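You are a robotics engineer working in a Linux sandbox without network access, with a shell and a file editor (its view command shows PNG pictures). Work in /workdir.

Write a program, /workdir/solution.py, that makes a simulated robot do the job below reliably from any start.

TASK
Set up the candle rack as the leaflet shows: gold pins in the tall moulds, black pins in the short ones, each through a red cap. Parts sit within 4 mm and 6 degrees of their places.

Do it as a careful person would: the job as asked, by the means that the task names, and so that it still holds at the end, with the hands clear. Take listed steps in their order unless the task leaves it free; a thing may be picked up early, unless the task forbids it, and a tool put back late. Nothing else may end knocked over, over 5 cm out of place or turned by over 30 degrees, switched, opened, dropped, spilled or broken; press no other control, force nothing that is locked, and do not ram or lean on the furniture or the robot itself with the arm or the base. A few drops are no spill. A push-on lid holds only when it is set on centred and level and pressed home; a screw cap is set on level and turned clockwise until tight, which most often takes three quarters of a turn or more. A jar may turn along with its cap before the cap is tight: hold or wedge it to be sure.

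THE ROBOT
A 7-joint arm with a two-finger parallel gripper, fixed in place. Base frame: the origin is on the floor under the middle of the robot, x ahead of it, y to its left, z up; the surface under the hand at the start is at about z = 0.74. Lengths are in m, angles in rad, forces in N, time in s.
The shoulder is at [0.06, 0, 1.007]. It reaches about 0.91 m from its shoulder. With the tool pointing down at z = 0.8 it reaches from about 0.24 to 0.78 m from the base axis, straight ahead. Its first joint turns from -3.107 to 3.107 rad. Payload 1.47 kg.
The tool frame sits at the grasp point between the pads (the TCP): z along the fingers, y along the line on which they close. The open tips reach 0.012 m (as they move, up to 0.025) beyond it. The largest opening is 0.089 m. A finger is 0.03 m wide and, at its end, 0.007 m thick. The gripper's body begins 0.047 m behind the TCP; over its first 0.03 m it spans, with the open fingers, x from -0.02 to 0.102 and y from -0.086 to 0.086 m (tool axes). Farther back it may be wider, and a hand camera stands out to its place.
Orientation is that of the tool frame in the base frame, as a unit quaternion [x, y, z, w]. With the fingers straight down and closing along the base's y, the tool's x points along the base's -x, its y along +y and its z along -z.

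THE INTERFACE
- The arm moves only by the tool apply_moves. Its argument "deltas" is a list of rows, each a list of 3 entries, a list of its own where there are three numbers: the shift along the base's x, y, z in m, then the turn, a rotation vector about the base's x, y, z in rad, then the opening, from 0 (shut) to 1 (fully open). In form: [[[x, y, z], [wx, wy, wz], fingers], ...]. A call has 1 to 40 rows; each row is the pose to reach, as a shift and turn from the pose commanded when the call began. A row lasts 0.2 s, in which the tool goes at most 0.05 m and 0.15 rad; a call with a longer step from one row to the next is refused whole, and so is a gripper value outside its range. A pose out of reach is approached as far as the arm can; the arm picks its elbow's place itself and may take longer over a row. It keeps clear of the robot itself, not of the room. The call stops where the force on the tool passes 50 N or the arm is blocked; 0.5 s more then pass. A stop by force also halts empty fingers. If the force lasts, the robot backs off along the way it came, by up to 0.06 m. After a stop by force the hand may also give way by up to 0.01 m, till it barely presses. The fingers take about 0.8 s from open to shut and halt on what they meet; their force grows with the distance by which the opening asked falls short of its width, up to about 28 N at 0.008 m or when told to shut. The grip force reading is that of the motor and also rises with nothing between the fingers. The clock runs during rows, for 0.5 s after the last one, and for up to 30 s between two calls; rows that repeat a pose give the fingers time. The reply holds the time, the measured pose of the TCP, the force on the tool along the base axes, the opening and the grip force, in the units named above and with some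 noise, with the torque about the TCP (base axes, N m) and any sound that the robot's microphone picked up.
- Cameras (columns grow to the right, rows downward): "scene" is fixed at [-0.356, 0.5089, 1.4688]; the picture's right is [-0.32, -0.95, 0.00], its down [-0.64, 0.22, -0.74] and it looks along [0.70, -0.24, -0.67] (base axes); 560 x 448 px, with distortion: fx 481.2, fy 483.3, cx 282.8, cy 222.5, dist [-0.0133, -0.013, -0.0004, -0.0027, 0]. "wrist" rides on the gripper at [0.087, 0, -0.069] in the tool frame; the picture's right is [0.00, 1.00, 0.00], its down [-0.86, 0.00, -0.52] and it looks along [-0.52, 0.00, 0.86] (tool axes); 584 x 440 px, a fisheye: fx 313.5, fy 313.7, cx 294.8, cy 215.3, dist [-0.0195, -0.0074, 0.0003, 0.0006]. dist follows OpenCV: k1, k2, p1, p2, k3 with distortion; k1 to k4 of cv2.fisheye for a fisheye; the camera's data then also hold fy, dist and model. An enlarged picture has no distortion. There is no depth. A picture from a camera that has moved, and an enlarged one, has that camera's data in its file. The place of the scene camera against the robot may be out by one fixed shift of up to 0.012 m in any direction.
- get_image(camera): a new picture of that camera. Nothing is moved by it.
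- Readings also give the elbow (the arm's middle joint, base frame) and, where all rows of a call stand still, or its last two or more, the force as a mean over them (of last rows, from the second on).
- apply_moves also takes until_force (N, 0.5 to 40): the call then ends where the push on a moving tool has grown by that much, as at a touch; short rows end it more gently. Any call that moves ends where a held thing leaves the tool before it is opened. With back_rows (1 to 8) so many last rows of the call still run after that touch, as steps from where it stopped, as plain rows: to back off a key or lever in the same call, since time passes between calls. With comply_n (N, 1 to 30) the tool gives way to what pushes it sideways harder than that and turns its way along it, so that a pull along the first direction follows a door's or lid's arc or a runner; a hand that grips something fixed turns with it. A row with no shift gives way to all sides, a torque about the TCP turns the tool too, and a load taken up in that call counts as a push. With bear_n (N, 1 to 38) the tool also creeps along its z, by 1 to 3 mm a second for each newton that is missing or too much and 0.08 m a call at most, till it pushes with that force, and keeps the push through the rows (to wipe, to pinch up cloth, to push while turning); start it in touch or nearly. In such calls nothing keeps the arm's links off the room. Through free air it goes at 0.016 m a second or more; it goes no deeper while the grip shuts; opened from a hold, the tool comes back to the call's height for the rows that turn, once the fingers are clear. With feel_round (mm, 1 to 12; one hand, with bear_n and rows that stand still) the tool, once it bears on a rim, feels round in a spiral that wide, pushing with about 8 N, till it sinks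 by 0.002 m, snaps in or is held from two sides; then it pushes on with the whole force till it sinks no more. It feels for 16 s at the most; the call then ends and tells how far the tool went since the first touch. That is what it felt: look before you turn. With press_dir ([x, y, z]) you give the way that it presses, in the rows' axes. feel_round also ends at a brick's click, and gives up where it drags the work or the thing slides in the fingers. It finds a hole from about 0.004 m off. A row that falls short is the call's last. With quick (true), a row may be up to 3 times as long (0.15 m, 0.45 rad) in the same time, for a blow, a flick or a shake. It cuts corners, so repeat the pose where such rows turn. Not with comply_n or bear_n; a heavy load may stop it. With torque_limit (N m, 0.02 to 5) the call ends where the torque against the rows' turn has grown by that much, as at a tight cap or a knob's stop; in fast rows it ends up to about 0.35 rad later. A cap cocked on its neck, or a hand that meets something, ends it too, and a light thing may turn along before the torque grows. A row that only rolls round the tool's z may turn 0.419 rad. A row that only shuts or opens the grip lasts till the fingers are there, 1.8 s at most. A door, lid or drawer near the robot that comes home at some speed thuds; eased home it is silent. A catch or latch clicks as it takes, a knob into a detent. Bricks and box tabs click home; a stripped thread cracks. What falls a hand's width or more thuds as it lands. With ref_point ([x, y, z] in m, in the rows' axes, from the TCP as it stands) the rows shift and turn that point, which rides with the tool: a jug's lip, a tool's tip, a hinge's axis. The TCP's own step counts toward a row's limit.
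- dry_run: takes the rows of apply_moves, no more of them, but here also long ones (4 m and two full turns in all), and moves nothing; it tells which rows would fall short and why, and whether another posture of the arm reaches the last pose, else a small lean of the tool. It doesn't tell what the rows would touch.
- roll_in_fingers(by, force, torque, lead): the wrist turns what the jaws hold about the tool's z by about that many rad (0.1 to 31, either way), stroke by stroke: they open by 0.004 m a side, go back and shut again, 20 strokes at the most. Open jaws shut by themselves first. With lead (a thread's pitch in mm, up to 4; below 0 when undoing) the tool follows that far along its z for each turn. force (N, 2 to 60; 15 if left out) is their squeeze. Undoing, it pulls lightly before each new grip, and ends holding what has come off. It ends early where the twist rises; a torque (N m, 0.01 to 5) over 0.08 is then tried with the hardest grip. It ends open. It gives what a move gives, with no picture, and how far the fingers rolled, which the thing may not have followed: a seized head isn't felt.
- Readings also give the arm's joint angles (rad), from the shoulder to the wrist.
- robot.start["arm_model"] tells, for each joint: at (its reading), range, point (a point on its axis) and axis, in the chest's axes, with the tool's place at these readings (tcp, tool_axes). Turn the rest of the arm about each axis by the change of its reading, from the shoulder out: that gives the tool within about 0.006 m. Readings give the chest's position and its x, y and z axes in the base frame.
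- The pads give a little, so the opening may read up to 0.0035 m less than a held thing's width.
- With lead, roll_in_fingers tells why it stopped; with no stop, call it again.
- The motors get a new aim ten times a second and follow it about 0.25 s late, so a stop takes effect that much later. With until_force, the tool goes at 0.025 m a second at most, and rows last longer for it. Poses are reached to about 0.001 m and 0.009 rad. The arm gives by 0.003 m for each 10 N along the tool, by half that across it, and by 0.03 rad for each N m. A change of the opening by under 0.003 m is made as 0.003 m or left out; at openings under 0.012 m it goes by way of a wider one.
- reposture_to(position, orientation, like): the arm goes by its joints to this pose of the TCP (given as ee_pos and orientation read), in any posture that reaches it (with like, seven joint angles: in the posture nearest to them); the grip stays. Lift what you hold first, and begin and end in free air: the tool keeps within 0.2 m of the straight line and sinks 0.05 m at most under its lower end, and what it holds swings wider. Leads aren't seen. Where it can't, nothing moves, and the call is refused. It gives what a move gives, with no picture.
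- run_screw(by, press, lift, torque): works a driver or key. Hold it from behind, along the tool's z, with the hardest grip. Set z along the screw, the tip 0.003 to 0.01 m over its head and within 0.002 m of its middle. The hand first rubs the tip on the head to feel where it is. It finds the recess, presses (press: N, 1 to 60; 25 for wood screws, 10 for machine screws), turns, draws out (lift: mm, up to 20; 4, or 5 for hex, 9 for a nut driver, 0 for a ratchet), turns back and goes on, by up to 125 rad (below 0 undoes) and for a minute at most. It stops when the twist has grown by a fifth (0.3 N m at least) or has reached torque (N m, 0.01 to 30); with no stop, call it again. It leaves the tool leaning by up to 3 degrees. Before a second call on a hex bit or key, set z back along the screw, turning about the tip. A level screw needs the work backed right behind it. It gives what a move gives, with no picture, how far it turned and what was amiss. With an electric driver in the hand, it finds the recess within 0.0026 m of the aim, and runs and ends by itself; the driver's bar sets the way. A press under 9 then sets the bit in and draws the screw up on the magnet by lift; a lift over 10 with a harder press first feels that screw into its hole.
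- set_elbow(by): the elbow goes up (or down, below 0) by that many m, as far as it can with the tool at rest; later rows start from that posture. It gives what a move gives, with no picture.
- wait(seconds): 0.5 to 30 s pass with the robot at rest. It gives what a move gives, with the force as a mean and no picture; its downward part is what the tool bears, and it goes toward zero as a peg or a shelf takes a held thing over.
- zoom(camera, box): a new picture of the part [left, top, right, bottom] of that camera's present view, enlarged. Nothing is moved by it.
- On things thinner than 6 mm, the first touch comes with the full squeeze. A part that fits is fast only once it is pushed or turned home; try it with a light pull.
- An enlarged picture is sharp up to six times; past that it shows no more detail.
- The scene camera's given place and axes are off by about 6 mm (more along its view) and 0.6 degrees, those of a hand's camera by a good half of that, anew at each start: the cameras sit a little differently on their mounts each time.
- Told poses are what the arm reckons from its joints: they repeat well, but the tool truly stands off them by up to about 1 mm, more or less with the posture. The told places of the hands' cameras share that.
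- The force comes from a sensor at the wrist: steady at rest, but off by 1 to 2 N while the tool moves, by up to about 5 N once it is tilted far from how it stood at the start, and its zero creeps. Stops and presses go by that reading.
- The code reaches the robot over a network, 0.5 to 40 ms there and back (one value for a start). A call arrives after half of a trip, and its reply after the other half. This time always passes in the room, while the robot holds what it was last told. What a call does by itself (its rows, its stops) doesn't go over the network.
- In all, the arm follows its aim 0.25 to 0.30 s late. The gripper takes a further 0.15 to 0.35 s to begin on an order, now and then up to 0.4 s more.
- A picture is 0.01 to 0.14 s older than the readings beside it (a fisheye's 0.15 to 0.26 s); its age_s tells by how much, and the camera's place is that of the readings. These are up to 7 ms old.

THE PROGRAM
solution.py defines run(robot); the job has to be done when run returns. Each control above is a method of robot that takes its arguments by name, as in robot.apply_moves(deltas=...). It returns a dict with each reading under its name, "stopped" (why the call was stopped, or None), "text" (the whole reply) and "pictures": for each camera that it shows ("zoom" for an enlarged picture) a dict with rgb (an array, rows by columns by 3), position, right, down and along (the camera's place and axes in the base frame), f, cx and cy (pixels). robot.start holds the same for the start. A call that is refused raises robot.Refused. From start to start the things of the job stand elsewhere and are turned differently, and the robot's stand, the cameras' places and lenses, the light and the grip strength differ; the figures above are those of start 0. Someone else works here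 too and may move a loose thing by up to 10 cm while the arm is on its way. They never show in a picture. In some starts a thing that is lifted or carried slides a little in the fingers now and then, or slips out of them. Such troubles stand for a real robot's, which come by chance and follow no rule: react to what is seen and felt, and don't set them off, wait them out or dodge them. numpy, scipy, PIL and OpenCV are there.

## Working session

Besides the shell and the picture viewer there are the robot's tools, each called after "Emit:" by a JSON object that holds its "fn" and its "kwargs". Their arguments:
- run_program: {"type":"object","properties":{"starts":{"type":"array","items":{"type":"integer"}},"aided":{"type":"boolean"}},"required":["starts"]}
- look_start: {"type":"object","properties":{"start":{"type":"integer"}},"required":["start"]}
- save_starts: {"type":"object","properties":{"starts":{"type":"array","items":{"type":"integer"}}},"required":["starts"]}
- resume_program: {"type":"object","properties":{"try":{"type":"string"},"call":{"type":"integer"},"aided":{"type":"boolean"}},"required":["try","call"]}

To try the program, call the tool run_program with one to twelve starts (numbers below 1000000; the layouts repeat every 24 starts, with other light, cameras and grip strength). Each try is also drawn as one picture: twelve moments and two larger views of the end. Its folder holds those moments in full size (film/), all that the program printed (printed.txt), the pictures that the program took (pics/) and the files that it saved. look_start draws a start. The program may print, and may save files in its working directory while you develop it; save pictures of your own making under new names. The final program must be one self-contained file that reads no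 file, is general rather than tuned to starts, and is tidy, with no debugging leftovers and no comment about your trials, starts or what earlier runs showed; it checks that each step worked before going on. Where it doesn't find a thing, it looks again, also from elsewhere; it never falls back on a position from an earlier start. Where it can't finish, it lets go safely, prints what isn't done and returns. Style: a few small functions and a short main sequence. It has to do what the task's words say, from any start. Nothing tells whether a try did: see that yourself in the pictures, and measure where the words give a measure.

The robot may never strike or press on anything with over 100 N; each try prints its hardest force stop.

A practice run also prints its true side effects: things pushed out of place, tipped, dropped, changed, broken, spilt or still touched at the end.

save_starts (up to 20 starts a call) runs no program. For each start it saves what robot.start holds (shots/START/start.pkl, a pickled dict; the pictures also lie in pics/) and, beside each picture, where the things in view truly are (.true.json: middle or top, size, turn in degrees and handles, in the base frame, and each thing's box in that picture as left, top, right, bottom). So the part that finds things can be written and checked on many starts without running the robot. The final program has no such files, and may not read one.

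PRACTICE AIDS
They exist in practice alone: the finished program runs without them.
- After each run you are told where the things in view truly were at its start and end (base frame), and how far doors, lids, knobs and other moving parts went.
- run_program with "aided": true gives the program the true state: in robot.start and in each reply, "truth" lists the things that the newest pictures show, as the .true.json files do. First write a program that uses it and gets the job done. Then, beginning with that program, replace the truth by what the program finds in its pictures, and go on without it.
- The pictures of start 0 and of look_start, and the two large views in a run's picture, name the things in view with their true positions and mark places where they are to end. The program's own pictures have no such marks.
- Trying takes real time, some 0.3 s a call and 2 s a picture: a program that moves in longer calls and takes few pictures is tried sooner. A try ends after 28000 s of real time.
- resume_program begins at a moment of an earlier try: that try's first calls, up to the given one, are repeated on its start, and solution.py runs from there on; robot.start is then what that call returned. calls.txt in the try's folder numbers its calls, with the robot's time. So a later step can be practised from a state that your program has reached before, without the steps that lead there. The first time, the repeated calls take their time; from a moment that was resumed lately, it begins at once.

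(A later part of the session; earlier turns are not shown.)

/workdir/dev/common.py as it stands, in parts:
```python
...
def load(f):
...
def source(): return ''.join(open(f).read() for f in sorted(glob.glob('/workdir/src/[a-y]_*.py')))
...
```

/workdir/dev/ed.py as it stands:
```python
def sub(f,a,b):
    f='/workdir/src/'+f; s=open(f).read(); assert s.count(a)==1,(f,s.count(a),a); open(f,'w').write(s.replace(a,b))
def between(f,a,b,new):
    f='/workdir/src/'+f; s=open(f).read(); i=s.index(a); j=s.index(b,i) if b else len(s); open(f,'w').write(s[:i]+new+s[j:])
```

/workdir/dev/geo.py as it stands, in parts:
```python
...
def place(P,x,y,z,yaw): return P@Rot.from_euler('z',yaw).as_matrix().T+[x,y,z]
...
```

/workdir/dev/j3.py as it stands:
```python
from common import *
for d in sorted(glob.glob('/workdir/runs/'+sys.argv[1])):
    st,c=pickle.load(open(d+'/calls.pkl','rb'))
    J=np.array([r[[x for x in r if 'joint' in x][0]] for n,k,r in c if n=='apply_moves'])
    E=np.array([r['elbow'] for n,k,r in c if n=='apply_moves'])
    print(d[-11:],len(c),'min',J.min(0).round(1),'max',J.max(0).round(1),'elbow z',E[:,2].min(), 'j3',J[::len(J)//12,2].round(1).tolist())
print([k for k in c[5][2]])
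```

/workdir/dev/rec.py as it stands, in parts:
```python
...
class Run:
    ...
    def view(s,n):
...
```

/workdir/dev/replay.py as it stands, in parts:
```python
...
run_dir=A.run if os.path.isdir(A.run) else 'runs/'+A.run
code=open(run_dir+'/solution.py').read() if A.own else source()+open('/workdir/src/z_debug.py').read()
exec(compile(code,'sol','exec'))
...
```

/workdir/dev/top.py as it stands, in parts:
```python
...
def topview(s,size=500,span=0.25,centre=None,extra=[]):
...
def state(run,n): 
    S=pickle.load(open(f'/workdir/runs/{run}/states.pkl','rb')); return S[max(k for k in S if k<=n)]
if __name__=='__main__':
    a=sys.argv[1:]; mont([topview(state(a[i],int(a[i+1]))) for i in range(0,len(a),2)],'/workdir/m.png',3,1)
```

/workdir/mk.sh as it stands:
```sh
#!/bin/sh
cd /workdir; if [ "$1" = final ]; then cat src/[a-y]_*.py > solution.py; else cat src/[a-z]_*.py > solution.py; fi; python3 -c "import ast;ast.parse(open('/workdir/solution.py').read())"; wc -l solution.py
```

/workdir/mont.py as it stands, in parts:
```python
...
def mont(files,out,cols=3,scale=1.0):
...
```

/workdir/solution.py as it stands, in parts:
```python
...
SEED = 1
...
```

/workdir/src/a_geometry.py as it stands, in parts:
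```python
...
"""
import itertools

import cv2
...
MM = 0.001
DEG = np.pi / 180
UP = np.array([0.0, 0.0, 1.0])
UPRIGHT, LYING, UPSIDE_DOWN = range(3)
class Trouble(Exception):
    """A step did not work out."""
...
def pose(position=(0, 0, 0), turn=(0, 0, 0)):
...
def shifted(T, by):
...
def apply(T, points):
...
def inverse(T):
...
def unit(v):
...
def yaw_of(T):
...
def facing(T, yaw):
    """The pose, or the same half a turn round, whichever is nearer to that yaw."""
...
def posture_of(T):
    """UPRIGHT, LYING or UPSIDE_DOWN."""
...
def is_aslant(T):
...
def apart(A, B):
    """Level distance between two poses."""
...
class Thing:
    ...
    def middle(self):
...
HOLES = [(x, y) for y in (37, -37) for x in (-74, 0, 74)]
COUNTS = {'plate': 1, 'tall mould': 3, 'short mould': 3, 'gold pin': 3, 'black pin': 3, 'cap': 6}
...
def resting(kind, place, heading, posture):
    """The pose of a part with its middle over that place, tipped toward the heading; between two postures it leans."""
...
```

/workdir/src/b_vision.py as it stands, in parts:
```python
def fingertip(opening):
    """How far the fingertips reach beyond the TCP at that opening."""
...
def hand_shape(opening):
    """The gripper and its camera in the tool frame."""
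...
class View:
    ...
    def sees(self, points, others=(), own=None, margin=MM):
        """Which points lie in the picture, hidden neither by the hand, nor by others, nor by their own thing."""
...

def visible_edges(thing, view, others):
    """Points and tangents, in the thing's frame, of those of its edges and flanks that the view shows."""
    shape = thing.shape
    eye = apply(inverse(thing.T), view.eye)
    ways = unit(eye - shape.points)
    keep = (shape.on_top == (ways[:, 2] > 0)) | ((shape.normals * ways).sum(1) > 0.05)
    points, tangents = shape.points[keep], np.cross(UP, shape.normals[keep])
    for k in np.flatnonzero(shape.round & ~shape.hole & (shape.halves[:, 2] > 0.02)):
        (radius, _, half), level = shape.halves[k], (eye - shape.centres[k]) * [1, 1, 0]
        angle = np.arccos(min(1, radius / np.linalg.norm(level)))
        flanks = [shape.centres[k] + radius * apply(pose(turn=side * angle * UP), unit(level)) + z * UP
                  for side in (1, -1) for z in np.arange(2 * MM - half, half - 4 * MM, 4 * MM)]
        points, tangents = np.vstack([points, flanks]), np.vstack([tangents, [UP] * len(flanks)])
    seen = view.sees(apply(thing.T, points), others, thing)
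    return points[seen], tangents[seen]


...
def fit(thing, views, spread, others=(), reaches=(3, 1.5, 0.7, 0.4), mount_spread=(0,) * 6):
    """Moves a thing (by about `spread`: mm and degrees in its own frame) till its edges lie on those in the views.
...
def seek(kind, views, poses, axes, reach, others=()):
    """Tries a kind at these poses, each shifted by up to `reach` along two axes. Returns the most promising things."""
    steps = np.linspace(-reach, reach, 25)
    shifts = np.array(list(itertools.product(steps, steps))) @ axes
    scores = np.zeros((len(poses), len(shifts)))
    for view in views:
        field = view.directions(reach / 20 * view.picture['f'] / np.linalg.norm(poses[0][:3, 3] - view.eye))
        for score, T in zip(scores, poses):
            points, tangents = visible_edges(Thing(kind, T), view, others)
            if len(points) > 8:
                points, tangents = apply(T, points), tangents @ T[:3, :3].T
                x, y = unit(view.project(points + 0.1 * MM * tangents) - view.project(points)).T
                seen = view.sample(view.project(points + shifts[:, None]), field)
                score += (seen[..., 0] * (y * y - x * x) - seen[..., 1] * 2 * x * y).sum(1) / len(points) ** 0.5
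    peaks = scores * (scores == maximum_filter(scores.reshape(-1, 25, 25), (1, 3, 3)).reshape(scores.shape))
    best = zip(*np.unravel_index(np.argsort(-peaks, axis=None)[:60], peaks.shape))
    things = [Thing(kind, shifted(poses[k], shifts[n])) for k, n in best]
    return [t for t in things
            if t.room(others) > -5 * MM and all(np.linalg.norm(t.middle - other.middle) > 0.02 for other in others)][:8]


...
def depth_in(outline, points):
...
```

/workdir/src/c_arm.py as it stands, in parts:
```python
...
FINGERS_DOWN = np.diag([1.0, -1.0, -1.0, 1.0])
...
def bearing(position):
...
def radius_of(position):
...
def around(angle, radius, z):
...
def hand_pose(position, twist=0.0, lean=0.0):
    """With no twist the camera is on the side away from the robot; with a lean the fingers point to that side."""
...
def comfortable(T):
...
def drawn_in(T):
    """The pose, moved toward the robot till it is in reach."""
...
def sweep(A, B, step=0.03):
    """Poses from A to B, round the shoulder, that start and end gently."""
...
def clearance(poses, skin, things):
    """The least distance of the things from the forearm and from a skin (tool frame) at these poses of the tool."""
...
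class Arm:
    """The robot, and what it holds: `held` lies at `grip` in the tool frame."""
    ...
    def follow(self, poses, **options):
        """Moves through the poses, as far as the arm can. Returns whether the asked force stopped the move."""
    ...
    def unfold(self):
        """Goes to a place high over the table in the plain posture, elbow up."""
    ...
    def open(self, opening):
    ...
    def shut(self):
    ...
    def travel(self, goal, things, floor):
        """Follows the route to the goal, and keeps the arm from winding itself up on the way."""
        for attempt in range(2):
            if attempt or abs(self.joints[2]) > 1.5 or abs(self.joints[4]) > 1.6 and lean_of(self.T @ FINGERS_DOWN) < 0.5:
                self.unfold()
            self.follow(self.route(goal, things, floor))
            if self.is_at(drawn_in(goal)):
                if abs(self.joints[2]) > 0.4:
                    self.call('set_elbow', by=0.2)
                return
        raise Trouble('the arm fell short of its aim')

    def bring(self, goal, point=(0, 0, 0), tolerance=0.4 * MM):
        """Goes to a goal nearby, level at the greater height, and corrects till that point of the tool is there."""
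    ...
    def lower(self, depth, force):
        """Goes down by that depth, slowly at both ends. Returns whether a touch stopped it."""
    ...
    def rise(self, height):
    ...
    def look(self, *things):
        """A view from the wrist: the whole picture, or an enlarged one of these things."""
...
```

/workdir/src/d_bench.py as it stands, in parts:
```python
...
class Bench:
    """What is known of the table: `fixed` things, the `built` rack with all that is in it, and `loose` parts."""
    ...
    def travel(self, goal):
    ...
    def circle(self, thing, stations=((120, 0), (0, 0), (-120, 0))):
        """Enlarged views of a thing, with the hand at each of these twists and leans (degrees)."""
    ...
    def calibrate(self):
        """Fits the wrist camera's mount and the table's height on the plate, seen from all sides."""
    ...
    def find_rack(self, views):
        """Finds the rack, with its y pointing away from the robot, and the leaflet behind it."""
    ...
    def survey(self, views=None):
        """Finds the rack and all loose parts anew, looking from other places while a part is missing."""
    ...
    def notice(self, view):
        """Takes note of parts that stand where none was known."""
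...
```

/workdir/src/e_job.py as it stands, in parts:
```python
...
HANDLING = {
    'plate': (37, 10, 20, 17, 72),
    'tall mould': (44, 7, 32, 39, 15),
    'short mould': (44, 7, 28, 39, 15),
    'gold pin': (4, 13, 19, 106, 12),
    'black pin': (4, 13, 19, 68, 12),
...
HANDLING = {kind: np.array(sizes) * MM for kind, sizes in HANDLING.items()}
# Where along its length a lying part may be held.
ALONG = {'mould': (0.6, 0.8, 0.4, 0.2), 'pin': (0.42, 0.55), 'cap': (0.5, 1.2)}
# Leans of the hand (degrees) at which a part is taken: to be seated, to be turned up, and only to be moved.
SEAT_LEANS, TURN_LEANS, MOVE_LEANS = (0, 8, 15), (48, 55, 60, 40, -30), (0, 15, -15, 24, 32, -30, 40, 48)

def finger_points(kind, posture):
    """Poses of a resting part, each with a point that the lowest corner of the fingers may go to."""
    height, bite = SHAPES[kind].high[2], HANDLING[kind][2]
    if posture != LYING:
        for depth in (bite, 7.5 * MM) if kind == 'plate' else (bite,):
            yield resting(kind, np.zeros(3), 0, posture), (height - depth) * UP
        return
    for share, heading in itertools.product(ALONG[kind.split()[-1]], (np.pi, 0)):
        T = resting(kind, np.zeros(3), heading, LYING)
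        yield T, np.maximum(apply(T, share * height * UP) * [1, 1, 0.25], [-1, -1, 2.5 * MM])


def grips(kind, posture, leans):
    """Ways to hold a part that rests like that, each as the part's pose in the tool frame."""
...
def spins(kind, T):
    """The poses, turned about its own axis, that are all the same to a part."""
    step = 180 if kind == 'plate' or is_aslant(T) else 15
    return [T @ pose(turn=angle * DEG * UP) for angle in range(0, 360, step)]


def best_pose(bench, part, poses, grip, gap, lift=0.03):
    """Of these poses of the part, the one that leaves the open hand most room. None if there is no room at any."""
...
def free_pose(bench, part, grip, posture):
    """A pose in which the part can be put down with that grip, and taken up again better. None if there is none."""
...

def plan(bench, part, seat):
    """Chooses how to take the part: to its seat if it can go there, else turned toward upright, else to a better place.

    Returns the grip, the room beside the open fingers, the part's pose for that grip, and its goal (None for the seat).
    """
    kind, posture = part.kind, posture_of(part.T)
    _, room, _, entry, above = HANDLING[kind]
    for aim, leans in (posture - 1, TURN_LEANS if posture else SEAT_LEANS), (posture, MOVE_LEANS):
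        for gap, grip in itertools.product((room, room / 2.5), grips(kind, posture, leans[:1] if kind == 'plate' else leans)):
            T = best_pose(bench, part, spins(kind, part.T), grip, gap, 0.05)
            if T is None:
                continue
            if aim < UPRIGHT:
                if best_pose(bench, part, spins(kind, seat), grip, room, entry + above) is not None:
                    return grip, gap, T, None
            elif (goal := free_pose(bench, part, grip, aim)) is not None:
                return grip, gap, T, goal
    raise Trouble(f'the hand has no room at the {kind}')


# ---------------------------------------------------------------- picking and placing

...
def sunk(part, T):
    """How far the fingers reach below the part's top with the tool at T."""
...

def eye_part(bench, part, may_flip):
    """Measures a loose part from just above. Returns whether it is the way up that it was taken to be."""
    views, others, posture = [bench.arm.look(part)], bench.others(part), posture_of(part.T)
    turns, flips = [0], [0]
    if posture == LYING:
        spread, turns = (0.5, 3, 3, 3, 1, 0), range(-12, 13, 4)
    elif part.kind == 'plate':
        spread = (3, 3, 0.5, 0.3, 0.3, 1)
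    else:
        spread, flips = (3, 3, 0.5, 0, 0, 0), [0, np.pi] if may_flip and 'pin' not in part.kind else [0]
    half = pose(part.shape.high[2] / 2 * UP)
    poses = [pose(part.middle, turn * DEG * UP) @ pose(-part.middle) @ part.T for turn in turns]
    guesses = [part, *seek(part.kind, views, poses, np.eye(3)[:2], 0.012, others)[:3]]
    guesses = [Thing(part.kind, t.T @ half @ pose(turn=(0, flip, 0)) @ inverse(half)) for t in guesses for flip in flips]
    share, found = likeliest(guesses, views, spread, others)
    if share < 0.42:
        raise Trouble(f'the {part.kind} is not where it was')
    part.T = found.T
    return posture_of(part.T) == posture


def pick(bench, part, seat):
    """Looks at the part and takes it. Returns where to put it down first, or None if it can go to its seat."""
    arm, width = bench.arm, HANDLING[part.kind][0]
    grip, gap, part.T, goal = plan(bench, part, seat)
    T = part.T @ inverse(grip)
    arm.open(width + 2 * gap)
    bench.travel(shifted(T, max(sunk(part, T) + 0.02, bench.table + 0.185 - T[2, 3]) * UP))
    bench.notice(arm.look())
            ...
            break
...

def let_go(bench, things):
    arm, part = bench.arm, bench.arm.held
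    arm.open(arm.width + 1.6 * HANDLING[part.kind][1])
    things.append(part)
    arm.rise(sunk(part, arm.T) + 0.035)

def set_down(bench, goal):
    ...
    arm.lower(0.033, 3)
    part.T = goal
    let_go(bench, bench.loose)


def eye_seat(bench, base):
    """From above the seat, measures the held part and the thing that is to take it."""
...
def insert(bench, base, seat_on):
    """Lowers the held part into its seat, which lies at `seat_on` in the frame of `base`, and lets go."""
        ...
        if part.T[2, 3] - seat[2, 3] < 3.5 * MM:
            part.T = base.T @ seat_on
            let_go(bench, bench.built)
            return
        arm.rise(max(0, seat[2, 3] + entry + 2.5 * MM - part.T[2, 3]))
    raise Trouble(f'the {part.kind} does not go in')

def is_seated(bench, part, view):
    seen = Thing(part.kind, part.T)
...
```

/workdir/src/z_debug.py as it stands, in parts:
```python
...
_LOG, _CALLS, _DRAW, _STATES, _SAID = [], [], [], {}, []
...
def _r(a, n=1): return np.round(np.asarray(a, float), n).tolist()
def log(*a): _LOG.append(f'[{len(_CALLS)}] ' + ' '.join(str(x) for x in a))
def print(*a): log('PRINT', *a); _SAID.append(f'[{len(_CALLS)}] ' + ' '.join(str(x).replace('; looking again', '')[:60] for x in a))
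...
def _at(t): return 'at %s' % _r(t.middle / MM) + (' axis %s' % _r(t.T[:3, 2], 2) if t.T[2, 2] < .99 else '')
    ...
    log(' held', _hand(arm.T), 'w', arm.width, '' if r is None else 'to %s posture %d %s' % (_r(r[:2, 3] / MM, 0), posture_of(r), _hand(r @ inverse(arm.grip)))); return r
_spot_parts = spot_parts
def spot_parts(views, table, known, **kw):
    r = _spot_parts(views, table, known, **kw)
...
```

View /workdir/m.png

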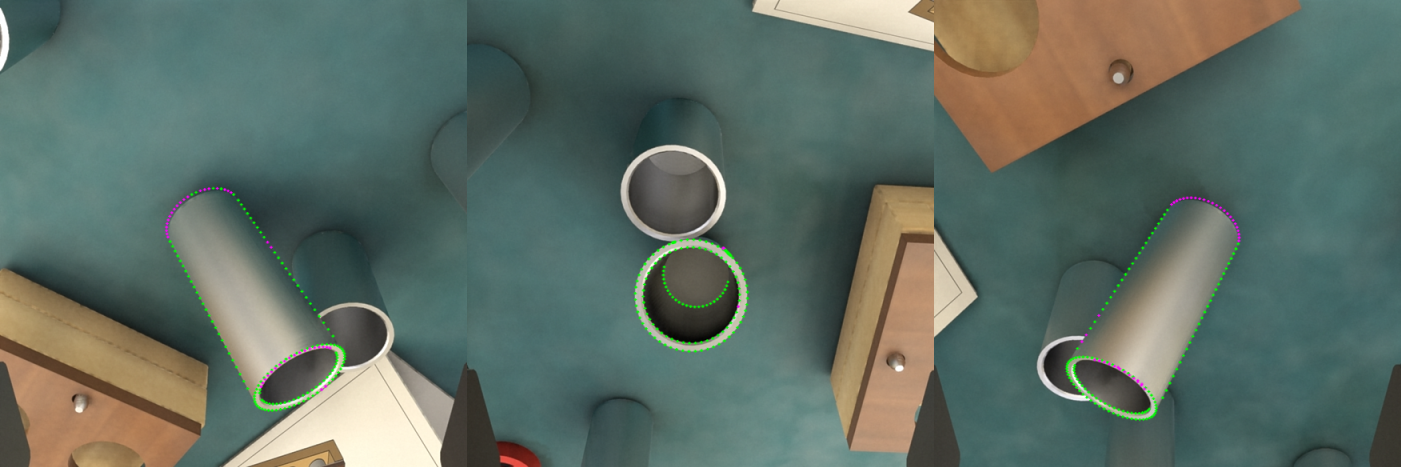

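```bash
cd /workdir/dev; python3 - <<'E'
from ed import *
sub('b_vision.py','def visible_edges(thing, view, others):','def visible_edges(thing, view, others, every=1):')
sub('b_vision.py','''    seen = view.sees(apply(thing.T, points), others, thing)
    return points[seen], tangents[seen]''','''    seen = view.sees(apply(thing.T, points[::every]), others, thing)
    return points[::every][seen], tangents[::every][seen]''')
sub('b_vision.py','''visible_edges(Thing(kind, T), view, others)
            if len(points) > 8:''','''visible_edges(Thing(kind, T), view, others, every=1 + len(poses) // 200)
            if len(points) > 8:''')
sub('e_job.py',"'pin': (0.42, 0.55)","'pin': (0.42, 0.55, 0.25, 0.75)")
between('e_job.py',"def plan(bench, part, seat):","# ---------------------------------------------------------------- picking",'''def plan(bench, part, seat=None):
    """Chooses how to take the part: to its seat if it can go there, else turned toward upright, else to a better place.

    Returns the grip, the room beside the open fingers, the part's pose for that grip, and its goal (None for the seat).
    Returns None if the hand has no room at the part.
    """
    kind, posture = part.kind, posture_of(part.T)
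    _, room, _, entry, above = HANDLING[kind]
    aims = [(posture - 1, TURN_LEANS)] if posture else [(None, SEAT_LEANS)] if seat is not None else []
    for aim, leans in aims + [(posture, MOVE_LEANS)]:
        for gap, grip in itertools.product((room, room / 2.5), grips(kind, posture, leans[:1] if kind == 'plate' else leans)):
            T = best_pose(bench, part, spins(kind, part.T), grip, gap, 0.05)
            if T is None:
                continue
            if aim is None:
                if best_pose(bench, part, spins(kind, seat), grip, room, entry + above) is not None:
                    return grip, gap, T, None
            elif (goal := free_pose(bench, part, grip, aim)) is not None:
                return grip, gap, T, goal
    return None


def plan_roll(bench, part):
    """A pose with the shut fingertips on top of the part, and the stroke that rolls it toward more room."""
    others, skin = bench.others(part), apply(part.T, part.shape.skin(3 * MM))
    top = skin[skin[:, 2] > part.top - 2 * MM].mean(0)

    def promise(way):
        rooms = [Thing(part.kind, shifted(part.T, d * way)).room(others) for d in (0.015, 0.03, 0.045, 0.06)]
        return np.mean(rooms) - 0.1 * abs(radius_of(top + 0.04 * way) - 0.5)

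    way = max((unit(T[:3, 1] * [1, 1, 0]) for T in spins(part.kind, part.T)), key=promise)
    for lean, side in itertools.product((0, 20, 35, -20, -35), (way, -way)):
        T = pose(top, np.arctan2(side[1], side[0]) * UP) @ pose(turn=(0, -lean * DEG, 0)) @ FINGERS_DOWN
        normal = -T[:3, 2]
        T = shifted(T, part.shape.high[0] * (normal - UP) + fingertip(0) * normal)
        stroke = 0.016 * np.cross(np.cross(UP, way), normal + UP)
        if comfortable(T) and clearance([T, shifted(T, stroke)], hand_shape(0).skin(), others) > MM:
            return T, stroke
    raise Trouble(f'the hand has no room at the {part.kind}')


''')
E
cat > t15.py <<'E'
# Monte Carlo: can a part that has rolled till it touches something be got at?
from rec import *
from top import topview
exec(source())
from multiprocessing import Pool
def bench_of(s):
    b=Bench.__new__(Bench); b.table,b.sector,b.mat=s['table'],s['sector'],s['mat']
    for g in ('fixed','built','loose'): setattr(b,g,[Thing(k,T) for k,T in s[g]])
    return b,b.loose[s['part']]
ST=[]
for d in sorted(glob.glob('/workdir/runs/016_*')):
    S=pickle.load(open(d+'/states.pkl','rb')); seen=set()
    for n,s in S.items():
        k,T=s['loose'][s['part']]
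        if T[2,2]>.99 and ('mould' in k or 'pin' in k) and len(s['built']) not in seen: ST.append(s); seen.add(len(s['built']))
def rolled(part,d):
    T=part.T
    if 'mould' in part.kind: return shifted(T,d*unit(T[:3,1]*[1,1,0]))
    tip=apply(T,part.shape.high[2]*UP); return pose(tip,-d/part.shape.high[2]*UP)@pose(-tip)@T
def trial(seed):
    rng=np.random.default_rng(seed); s=ST[rng.integers(len(ST))]; b,part=bench_of(s); p0=part.T[:3,3].copy(); p0[2]=b.table
    while True:
        h=rng.uniform(0,6.28); part.T=resting(part.kind,p0+np.array([np.cos(h),np.sin(h),0])*(part.shape.high[2]/2+.015)+[*rng.normal(0,.015,2),0],h,LYING)
        if part.room(b.others(part))>0: break
    sg=rng.choice([-1,1])
    for _ in range(int(rng.uniform(0,.16)/.002)):
        T=rolled(part,sg*.002)
        if Thing(part.kind,T).room(b.others(part))<0: break
        part.T=T
    if depth_in(b.mat,part.middle[None])[0]<0: return seed,part.kind,'off',None
    s2=dict(s); s2['loose']=[(t.kind,t.T) for t in b.loose]; acts=''
    for k in range(8):
        pl=plan(b,part,s['seat'])
        if pl: return seed,part.kind,acts+('T' if posture_of(pl[3])==0 else 'M'),s2
        a=act(b,part)
        acts+=a
        if a=='X': return seed,part.kind,acts,s2
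    return seed,part.kind,acts+'X',s2
def act(b,part):
    near=sorted((t for t in b.loose if t is not part and part.room([t])<float(os.environ.get('NEAR',.03))),key=lambda t:part.room([t]))
    for t in near:
        pl=plan(b,t)
        if pl: t.T=pl[3]; return 'n'
    try: T,stroke=plan_roll(b,part)
    except Trouble: return 'X'
    sg=np.sign(stroke@part.T[:3,1])
    for _ in range(8):
        T=rolled(part,sg*.002)
        if Thing(part.kind,T).room(b.others(part))<min(0,part.room(b.others(part))): break
        part.T=T
    return 'r'
if __name__=='__main__':
    from collections import Counter
    t=time.time()
    with Pool(os.cpu_count()) as p: res=p.map(trial,range(int(sys.argv[1])),1)
    for k in ('mould','pin'): print(k,Counter(r[2] for r in res if k in r[1]).most_common())
    bad=[r for r in res if r[2].endswith('X')]; print([(r[0],r[2]) for r in bad],time.time()-t)
    ims=[]
    for r in bad[:12]:
        im=topview(r[3],360,.2); cv2.putText(im,'%d %s r%.2f'%(r[0],r[2],radius_of(Thing(*r[3]['loose'][r[3]['part']]).middle)),(70,20),0,.6,(0,0,0),1); ims.append(im)
    if ims: mont(ims,'/workdir/m.png',4,1)
E
nproc; OMP_NUM_THREADS=1 OPENBLAS_NUM_THREADS=1 timeout 560 python3 t15.py 200
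```

```text
2
mould [('M', 57), ('T', 48), ('rM', 4), ('nM', 3), ('rrM', 2), ('rrrrrrrrX', 2), ('nT', 2), ('rT', 1), ('X', 1), ('rrrrrM', 1), ('rrrM', 1), ('nrrrrrrrX', 1), ('nrM', 1), ('rrrrrrrM', 1)]
pin [('T', 36), ('M', 28), ('X', 4), ('rM', 2), ('off', 2), ('rrrM', 1), ('nrM', 1), ('rrM', 1)]
[(14, 'X'), (26, 'rrrrrrrrX'), (38, 'X'), (41, 'rrrrrrrrX'), (126, 'nrrrrrrrX'), (131, 'X'), (189, 'X'), (198, 'X')] 262.17639780044556
```

View /workdir/m.png

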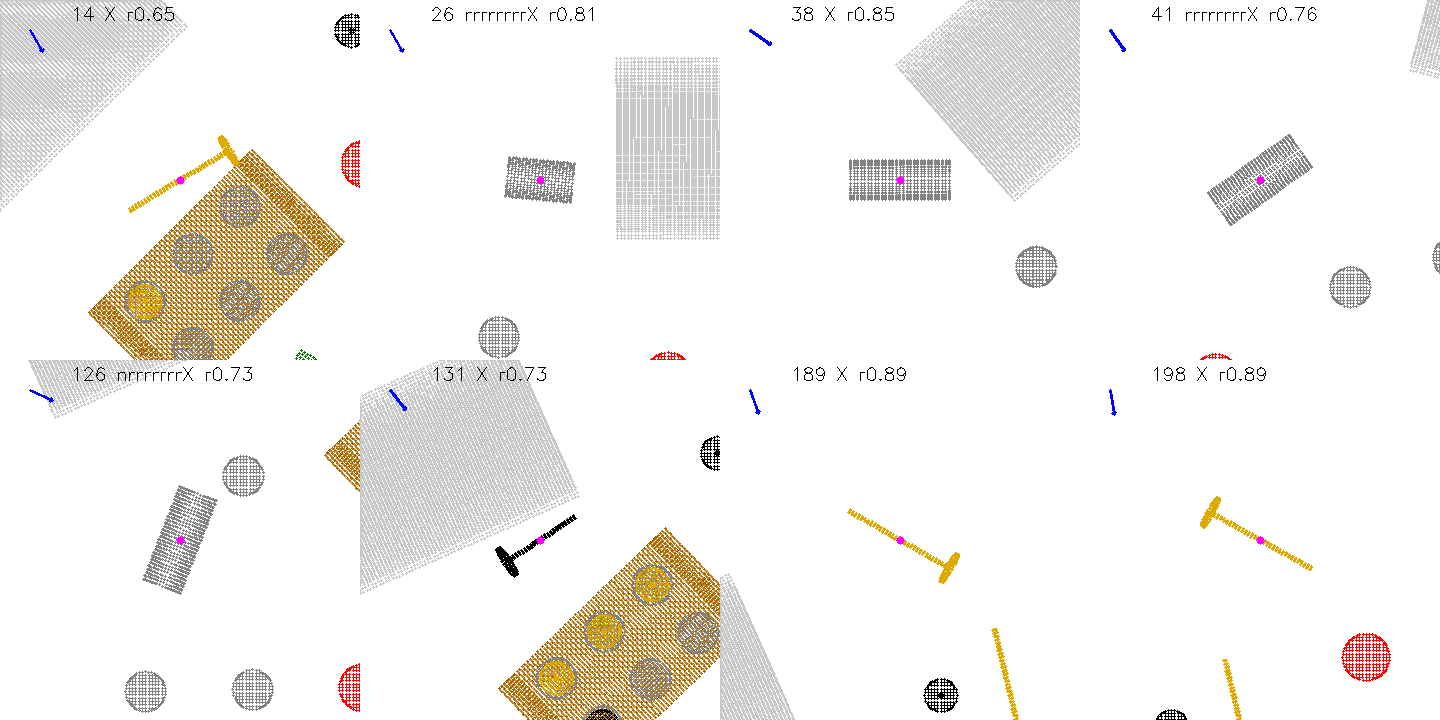

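```bash
cd /workdir/dev; python3 - <<'E'
from ed import *
sub('e_job.py',"(0, 15, -15, 24, 32, -30, 40, 48)","(0, 15, -15, 24, 32, -30, 40, 48, 58)")
sub('e_job.py','''    for share, heading in itertools.product(ALONG[kind.split()[-1]], (np.pi, 0)):''','''    for level, share, heading in itertools.product((0.25, 0.65), ALONG[kind.split()[-1]], (np.pi, 0)):''')
sub('e_job.py',"* [1, 1, 0.25], [-1","* [1, 1, level], [-1")
sub('e_job.py','''    step = 180 if kind == 'plate' or is_aslant(T) else 15
    return [T @ pose(turn=angle * DEG * UP) for angle in range(0, 360, step)]''','''    angles = (0, 180) if kind == 'plate' else (0, 20, 160, 180, 200, 340) if is_aslant(T) else range(0, 360, 15)
    return [T @ pose(turn=angle * DEG * UP) for angle in angles]''')
sub('e_job.py','''    if posture == LYING:
        spread, turns = (0.5, 3, 3, 3, 1, 0), range(-12, 13, 4)
    elif part.kind == 'plate':
        spread = (3, 3, 0.5, 0.3, 0.3, 1)
''','''    if part.kind == 'plate':
        spread = (3, 3, 0.5, 0.3, 0.3, 1)
    elif is_aslant(part.T):
        spread, turns = (0.5, 3, 3, 3, 1, 0), range(-12, 13, 4)
''')
sub('e_job.py',"def eye_part(bench, part, may_flip):","def eye_part(bench, part, may_flip=False):")
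between('e_job.py',"def pick(bench, part, seat):","    T = part.T @ inverse(grip)\n    arm.bring(",'''def hover(bench, part, seat, height):
    """Brings the open hand over the part, with the TCP at least that high. Returns the grip and the goal planned."""
    hold = plan(bench, part, seat)
    if hold is None:
        raise Trouble(f'the hand has no room at the {part.kind}')
    grip, gap, part.T, goal = hold
    T = part.T @ inverse(grip)
    bench.arm.opening = HANDLING[part.kind][0] + 2 * gap
    bench.travel(shifted(T, max(sunk(part, T) + 0.02, bench.table + height - T[2, 3]) * UP))
    return grip, goal


def pick(bench, part, seat=None):
    """Looks at the part and takes it. Returns where to put it down first, or None if it can go to its seat."""
    arm, width = bench.arm, HANDLING[part.kind][0]
    hover(bench, part, seat, 0.185)
    bench.notice(arm.look())
    for may_flip in (True, True, False):
        grip, goal = hover(bench, part, seat, 0)
        if eye_part(bench, part, may_flip):
            break
''')
sub('e_job.py','''def eye_seat(bench, base):''','''def make_room(bench, part):
    """Moves away a loose part that hems this one in, or else rolls this one a little way with the fingertips."""
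    arm = bench.arm
    for neighbour in sorted(bench.loose, key=lambda t: part.room([t])):
        if neighbour is not part and part.room([neighbour]) < 0.03 and plan(bench, neighbour):
            return set_down(bench, pick(bench, neighbour))
    arm.shut()
    bench.travel(shifted(plan_roll(bench, part)[0], 0.04 * UP))
    eye_part(bench, part)
    T, stroke = plan_roll(bench, part)
    bench.travel(shifted(T, 0.01 * UP))
    if arm.lower(0.017, 2):
        pressed = shifted(arm.T, -1.5 * MM * UP)
        arm.follow([pressed, *sweep(pressed, shifted(pressed, stroke), 4 * MM)])
        part.T = shifted(part.T, stroke * [0.4, 0.4, 0])
    arm.rise(0.045)
    eye_part(bench, part)


def eye_seat(bench, base):''')
between('e_job.py',"def is_seated(bench, part, view):",None,'''def is_seated(bench, part, views, least):
    seen = Thing(part.kind, part.T)
    share = fit(seen, views, (1.5, 1.5, 1.5, 0, 0, 0.5 * (part.kind == 'plate')), bench.others()).mean()
    return share > least and np.linalg.norm(seen.middle - part.middle) < 3.5 * MM


def clear_hand(bench):
    """Puts down what the hand holds, or else frees the fingers, and draws back."""
    arm, part = bench.arm, bench.arm.held
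    for posture in range(3) if part else ():
        if (goal := free_pose(bench, part, arm.grip, posture)) is not None:
            return set_down(bench, goal)
    if part:
        arm.lower(arm.T[2, 3] - bench.table, 3)
    arm.open(arm.width + 0.012)
    arm.rise(0.05)


def advance(bench, kind, base, seat_on):
    """Does the next thing that brings a part of that kind nearer to its seat. Returns the part once it sits there."""
    parts, seat = [t for t in bench.loose if t.kind == kind], base.T @ seat_on
    if not parts:
        raise Trouble(f'no {kind} is to be seen')
    parts.sort(key=lambda t: posture_of(t.T) + radius_of(t.middle))
    part = next((t for t in parts if plan(bench, t, seat)), None)
    if part is None:
        return make_room(bench, parts[0])
    goal = pick(bench, part, seat)
    if goal is not None:
        return set_down(bench, goal)
    insert(bench, base, seat_on)
    if not is_seated(bench, part, [bench.arm.look(part)], 0.35):
        raise Trouble(f'the {kind} is not in its seat')
    return part


def recover(bench, kind, base, seat_on):
    """Frees the hand and looks at everything anew. Returns the part if it has gone into its seat after all."""
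    clear_hand(bench)
    part = Thing(kind, base.T @ seat_on)
    if apart(bench.arm.T, part.T) < 0.07 and is_seated(bench, part, bench.circle(part), 0.5):
        return part
    return bench.survey()


def install(bench, kind, base, seat_on):
    """Puts one part of that kind into its seat, which lies at `seat_on` in the frame of `base`."""
    step, mishaps = advance, 0
    for _ in range(40):
        try:
            part, step = step(bench, kind, base, seat_on), advance
        except Trouble as trouble:
            print(trouble)
            part, step, mishaps = None, recover, mishaps + 1
        if part:
            bench.built.append(part)
            return part
        if mishaps > 8:
            break
    raise Trouble(f'a {kind} could not be put in')


def assemble(bench):
    rack = bench.built[0]
    plate = install(bench, 'plate', rack, pose(54 * MM * UP))
    holes = inverse(plate.T) @ facing(plate.T, yaw_of(rack.T))
    moulds = [install(bench, 'tall mould' if y > 0 else 'short mould', plate, holes @ pose(np.array([x, y, -30]) * MM))
              for x, y in HOLES]
    for mould in moulds:
        install(bench, 'gold pin' if mould.kind == 'tall mould' else 'black pin', mould, pose(4 * MM * UP))
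    for mould in moulds:
        install(bench, 'cap', mould, pose((mould.shape.high[2] - 9 * MM) * UP))


def run(robot):
    bench = Bench(Arm(robot))
    try:
        bench.arm.unfold()
        views = bench.calibrate()
        bench.find_rack(views)
        bench.survey(views)
        assemble(bench)
        bench.arm.rise(0.1)
    except Trouble as trouble:
        left = {kind: count - sum(t.kind == kind for t in bench.built) for kind, count in COUNTS.items()}
        print(f'Stopped: {trouble}. Not in place:', ', '.join(f'{n} x {kind}' for kind, n in left.items() if n) or 'nothing')
        with contextlib.suppress(Trouble):
            clear_hand(bench)
''')
sub('a_geometry.py',"import itertools\n","import contextlib\nimport itertools\n")
sub('e_job.py','''def let_go(bench, things):
    arm, part = bench.arm, bench.arm.held
    arm.open(arm.width + 1.6 * HANDLING[part.kind][1])
    things.append(part)
''','''def let_go(arm, T):
    """Leaves the held part at that pose and draws the hand clear of it."""
    part = arm.held
    arm.open(arm.width + 1.6 * HANDLING[part.kind][1])
    part.T = T
''')
sub('e_job.py','''    part.T = goal
    let_go(bench, bench.loose)
''','''    let_go(arm, goal)
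    bench.loose.append(part)
''')
sub('e_job.py','''            part.T = base.T @ seat_on
            let_go(bench, bench.built)
            return
''','''            return let_go(arm, base.T @ seat_on)
''')
sub('z_debug.py',"def pick(bench, part, seat):","def pick(bench, part, seat=None):")
sub('z_debug.py',"_spot_parts = spot_parts\n","""_make_room = make_room
def make_room(bench, part):
    log('ROOM', part.kind, _at(part), 'r', _r(radius_of(part.middle), 3))
    _STATES[len(_CALLS)] = dict(table=bench.table, sector=bench.sector, mat=bench.mat, part=bench.loose.index(part), seat=None, **{k: [(t.kind, t.T) for t in getattr(bench, k)] for k in ('fixed', 'built', 'loose')})
    return _make_room(bench, part)
_spot_parts = spot_parts
""")
E
grep -n "def seek" -A22 ../src/b_vision.py | tail -6;  OMP_NUM_THREADS=1 OPENBLAS_NUM_THREADS=1 timeout 570 python3 t15.py 200
```

```text
175-    return [t for t in things
176-            if t.room(others) > -5 * MM and all(np.linalg.norm(t.middle - other.middle) > 0.02 for other in others)][:8]
177-
178-
179-# For each kind: the mix of red, green and blue in which it outshines the mat, the heights of its plainest
180-# edges above the table (mm), the height at which it rests (mm), and a test of the colour just inside these edges.
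mould [('T', 71), ('M', 51), ('X', 1), ('nT', 1), ('rrM', 1)]
pin [('T', 43), ('M', 27), ('off', 2), ('X', 2), ('rrrT', 1)]
[(38, 'X'), (189, 'X'), (198, 'X')] 343.78160643577576
```

```bash
cd /workdir/dev; python3 j3.py '016_*' | head -6 | cut -c1-125; python3 - <<'E'
from ed import *
sub('c_arm.py',"if abs(self.joints[2]) > 0.4:","if abs(self.joints[2]) > 0.6:")
E
cat > stress.py <<'E'

# practice only: drop some parts on purpose, to exercise the recovery
_P = {'plate': .2, 'tall mould': .35, 'short mould': .35, 'gold pin': .45, 'black pin': .45, 'cap': .12}
_RNG, _DROPS = [], []
_insert = insert
def insert(bench, base, seat_on):
    arm, part = bench.arm, bench.arm.held
    if not _RNG: _RNG.append(np.random.default_rng(int(abs(arm.robot.start['ee_pos'][0] * 1e4) + abs(arm.robot.start['pictures']['scene']['f'] * 100)) + SEED))
    rng = _RNG[0]
    if rng.random() < _P[part.kind] and len(_DROPS) < 7 and _DROPS[-1:] != [len(bench.built)]:
        _DROPS.append(len(bench.built))
        tilt = rng.uniform(-1, 1) * {'plate': 4, 'cap': 60, 'gold pin': 25, 'black pin': 25}.get(part.kind, 14) * DEG
        h = rng.uniform(0.07, 0.14) + 0.06 * (part.kind == 'cap')
        up = drawn_in(shifted(arm.T, h * UP)); arm.follow(sweep(arm.T, up, 0.02))
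        arm.follow(sweep(arm.T, drawn_in(arm.T @ pose(turn=(0, tilt, 0)))))
        log('DROP', part.kind, _at(part), 'tilt', round(tilt / DEG)); arm.open(arm.width + 0.03)
        if SEATCHECK:
            arm.rise(0.05); p = Thing(part.kind, base.T @ seat_on); log('ABSENT', is_seated(bench, p, bench.circle(p), 0.5)); arm.travel(hand_pose(around(bearing(arm.T[:3, 3]), 0.3, 1.1)), bench.others(), 1.0)
        raise Trouble(f'dropped {part.kind}')
    _insert(bench, base, seat_on)
    if SEATCHECK and rng.random() < 0.15: raise Trouble('pretend doubt')
E
cd ..; ./mk.sh; (echo "SEED = 1; SEATCHECK = True"; cat dev/stress.py) >> solution.py
```

```text
/016_start0 867 min [-0.  -0.9 -1.1  0.8 -1.1 -1.2 -2.4] max [2.1 1.2 0.7 2.9 0.5 2.1 2.1] elbow z 1.0799 j3 [-0.4, -0.2, -0.
/016_start1 647 min [-0.2 -0.9 -1.   0.8 -0.9 -0.8 -2.5] max [2.  1.1 0.8 2.8 1.3 1.8 2. ] elbow z 1.1019 j3 [-1.0, -0.0, 0.0
/016_start2 1089 min [-0.3 -0.9 -0.9  0.8 -1.4  0.2 -2.2] max [1.8 1.  0.7 2.8 0.9 1.7 2.4] elbow z 1.108 j3 [0.0, 0.3, -0.1,
/016_start4 890 min [-1.6 -1.  -1.3  0.8 -2.7  0.1 -2.2] max [1.  1.2 0.8 2.9 1.  1.8 2.9] elbow z 1.0771 j3 [0.8, -0.2, -0.4
/016_start6 961 min [-0.8 -1.4 -1.2  0.8 -1.2  0.2 -2. ] max [1.4 1.1 0.5 3.1 0.4 1.8 2.6] elbow z 1.095 j3 [0.3, -0.1, -0.2,
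/016_start7 739 min [-0.8 -1.  -1.1  0.7 -1.5 -1.5 -2.8] max [1.4 1.2 1.  3.  2.8 2.2 2.9] elbow z 1.08 j3 [-0.7, 0.3, -0.4, 
1312 solution.py
```

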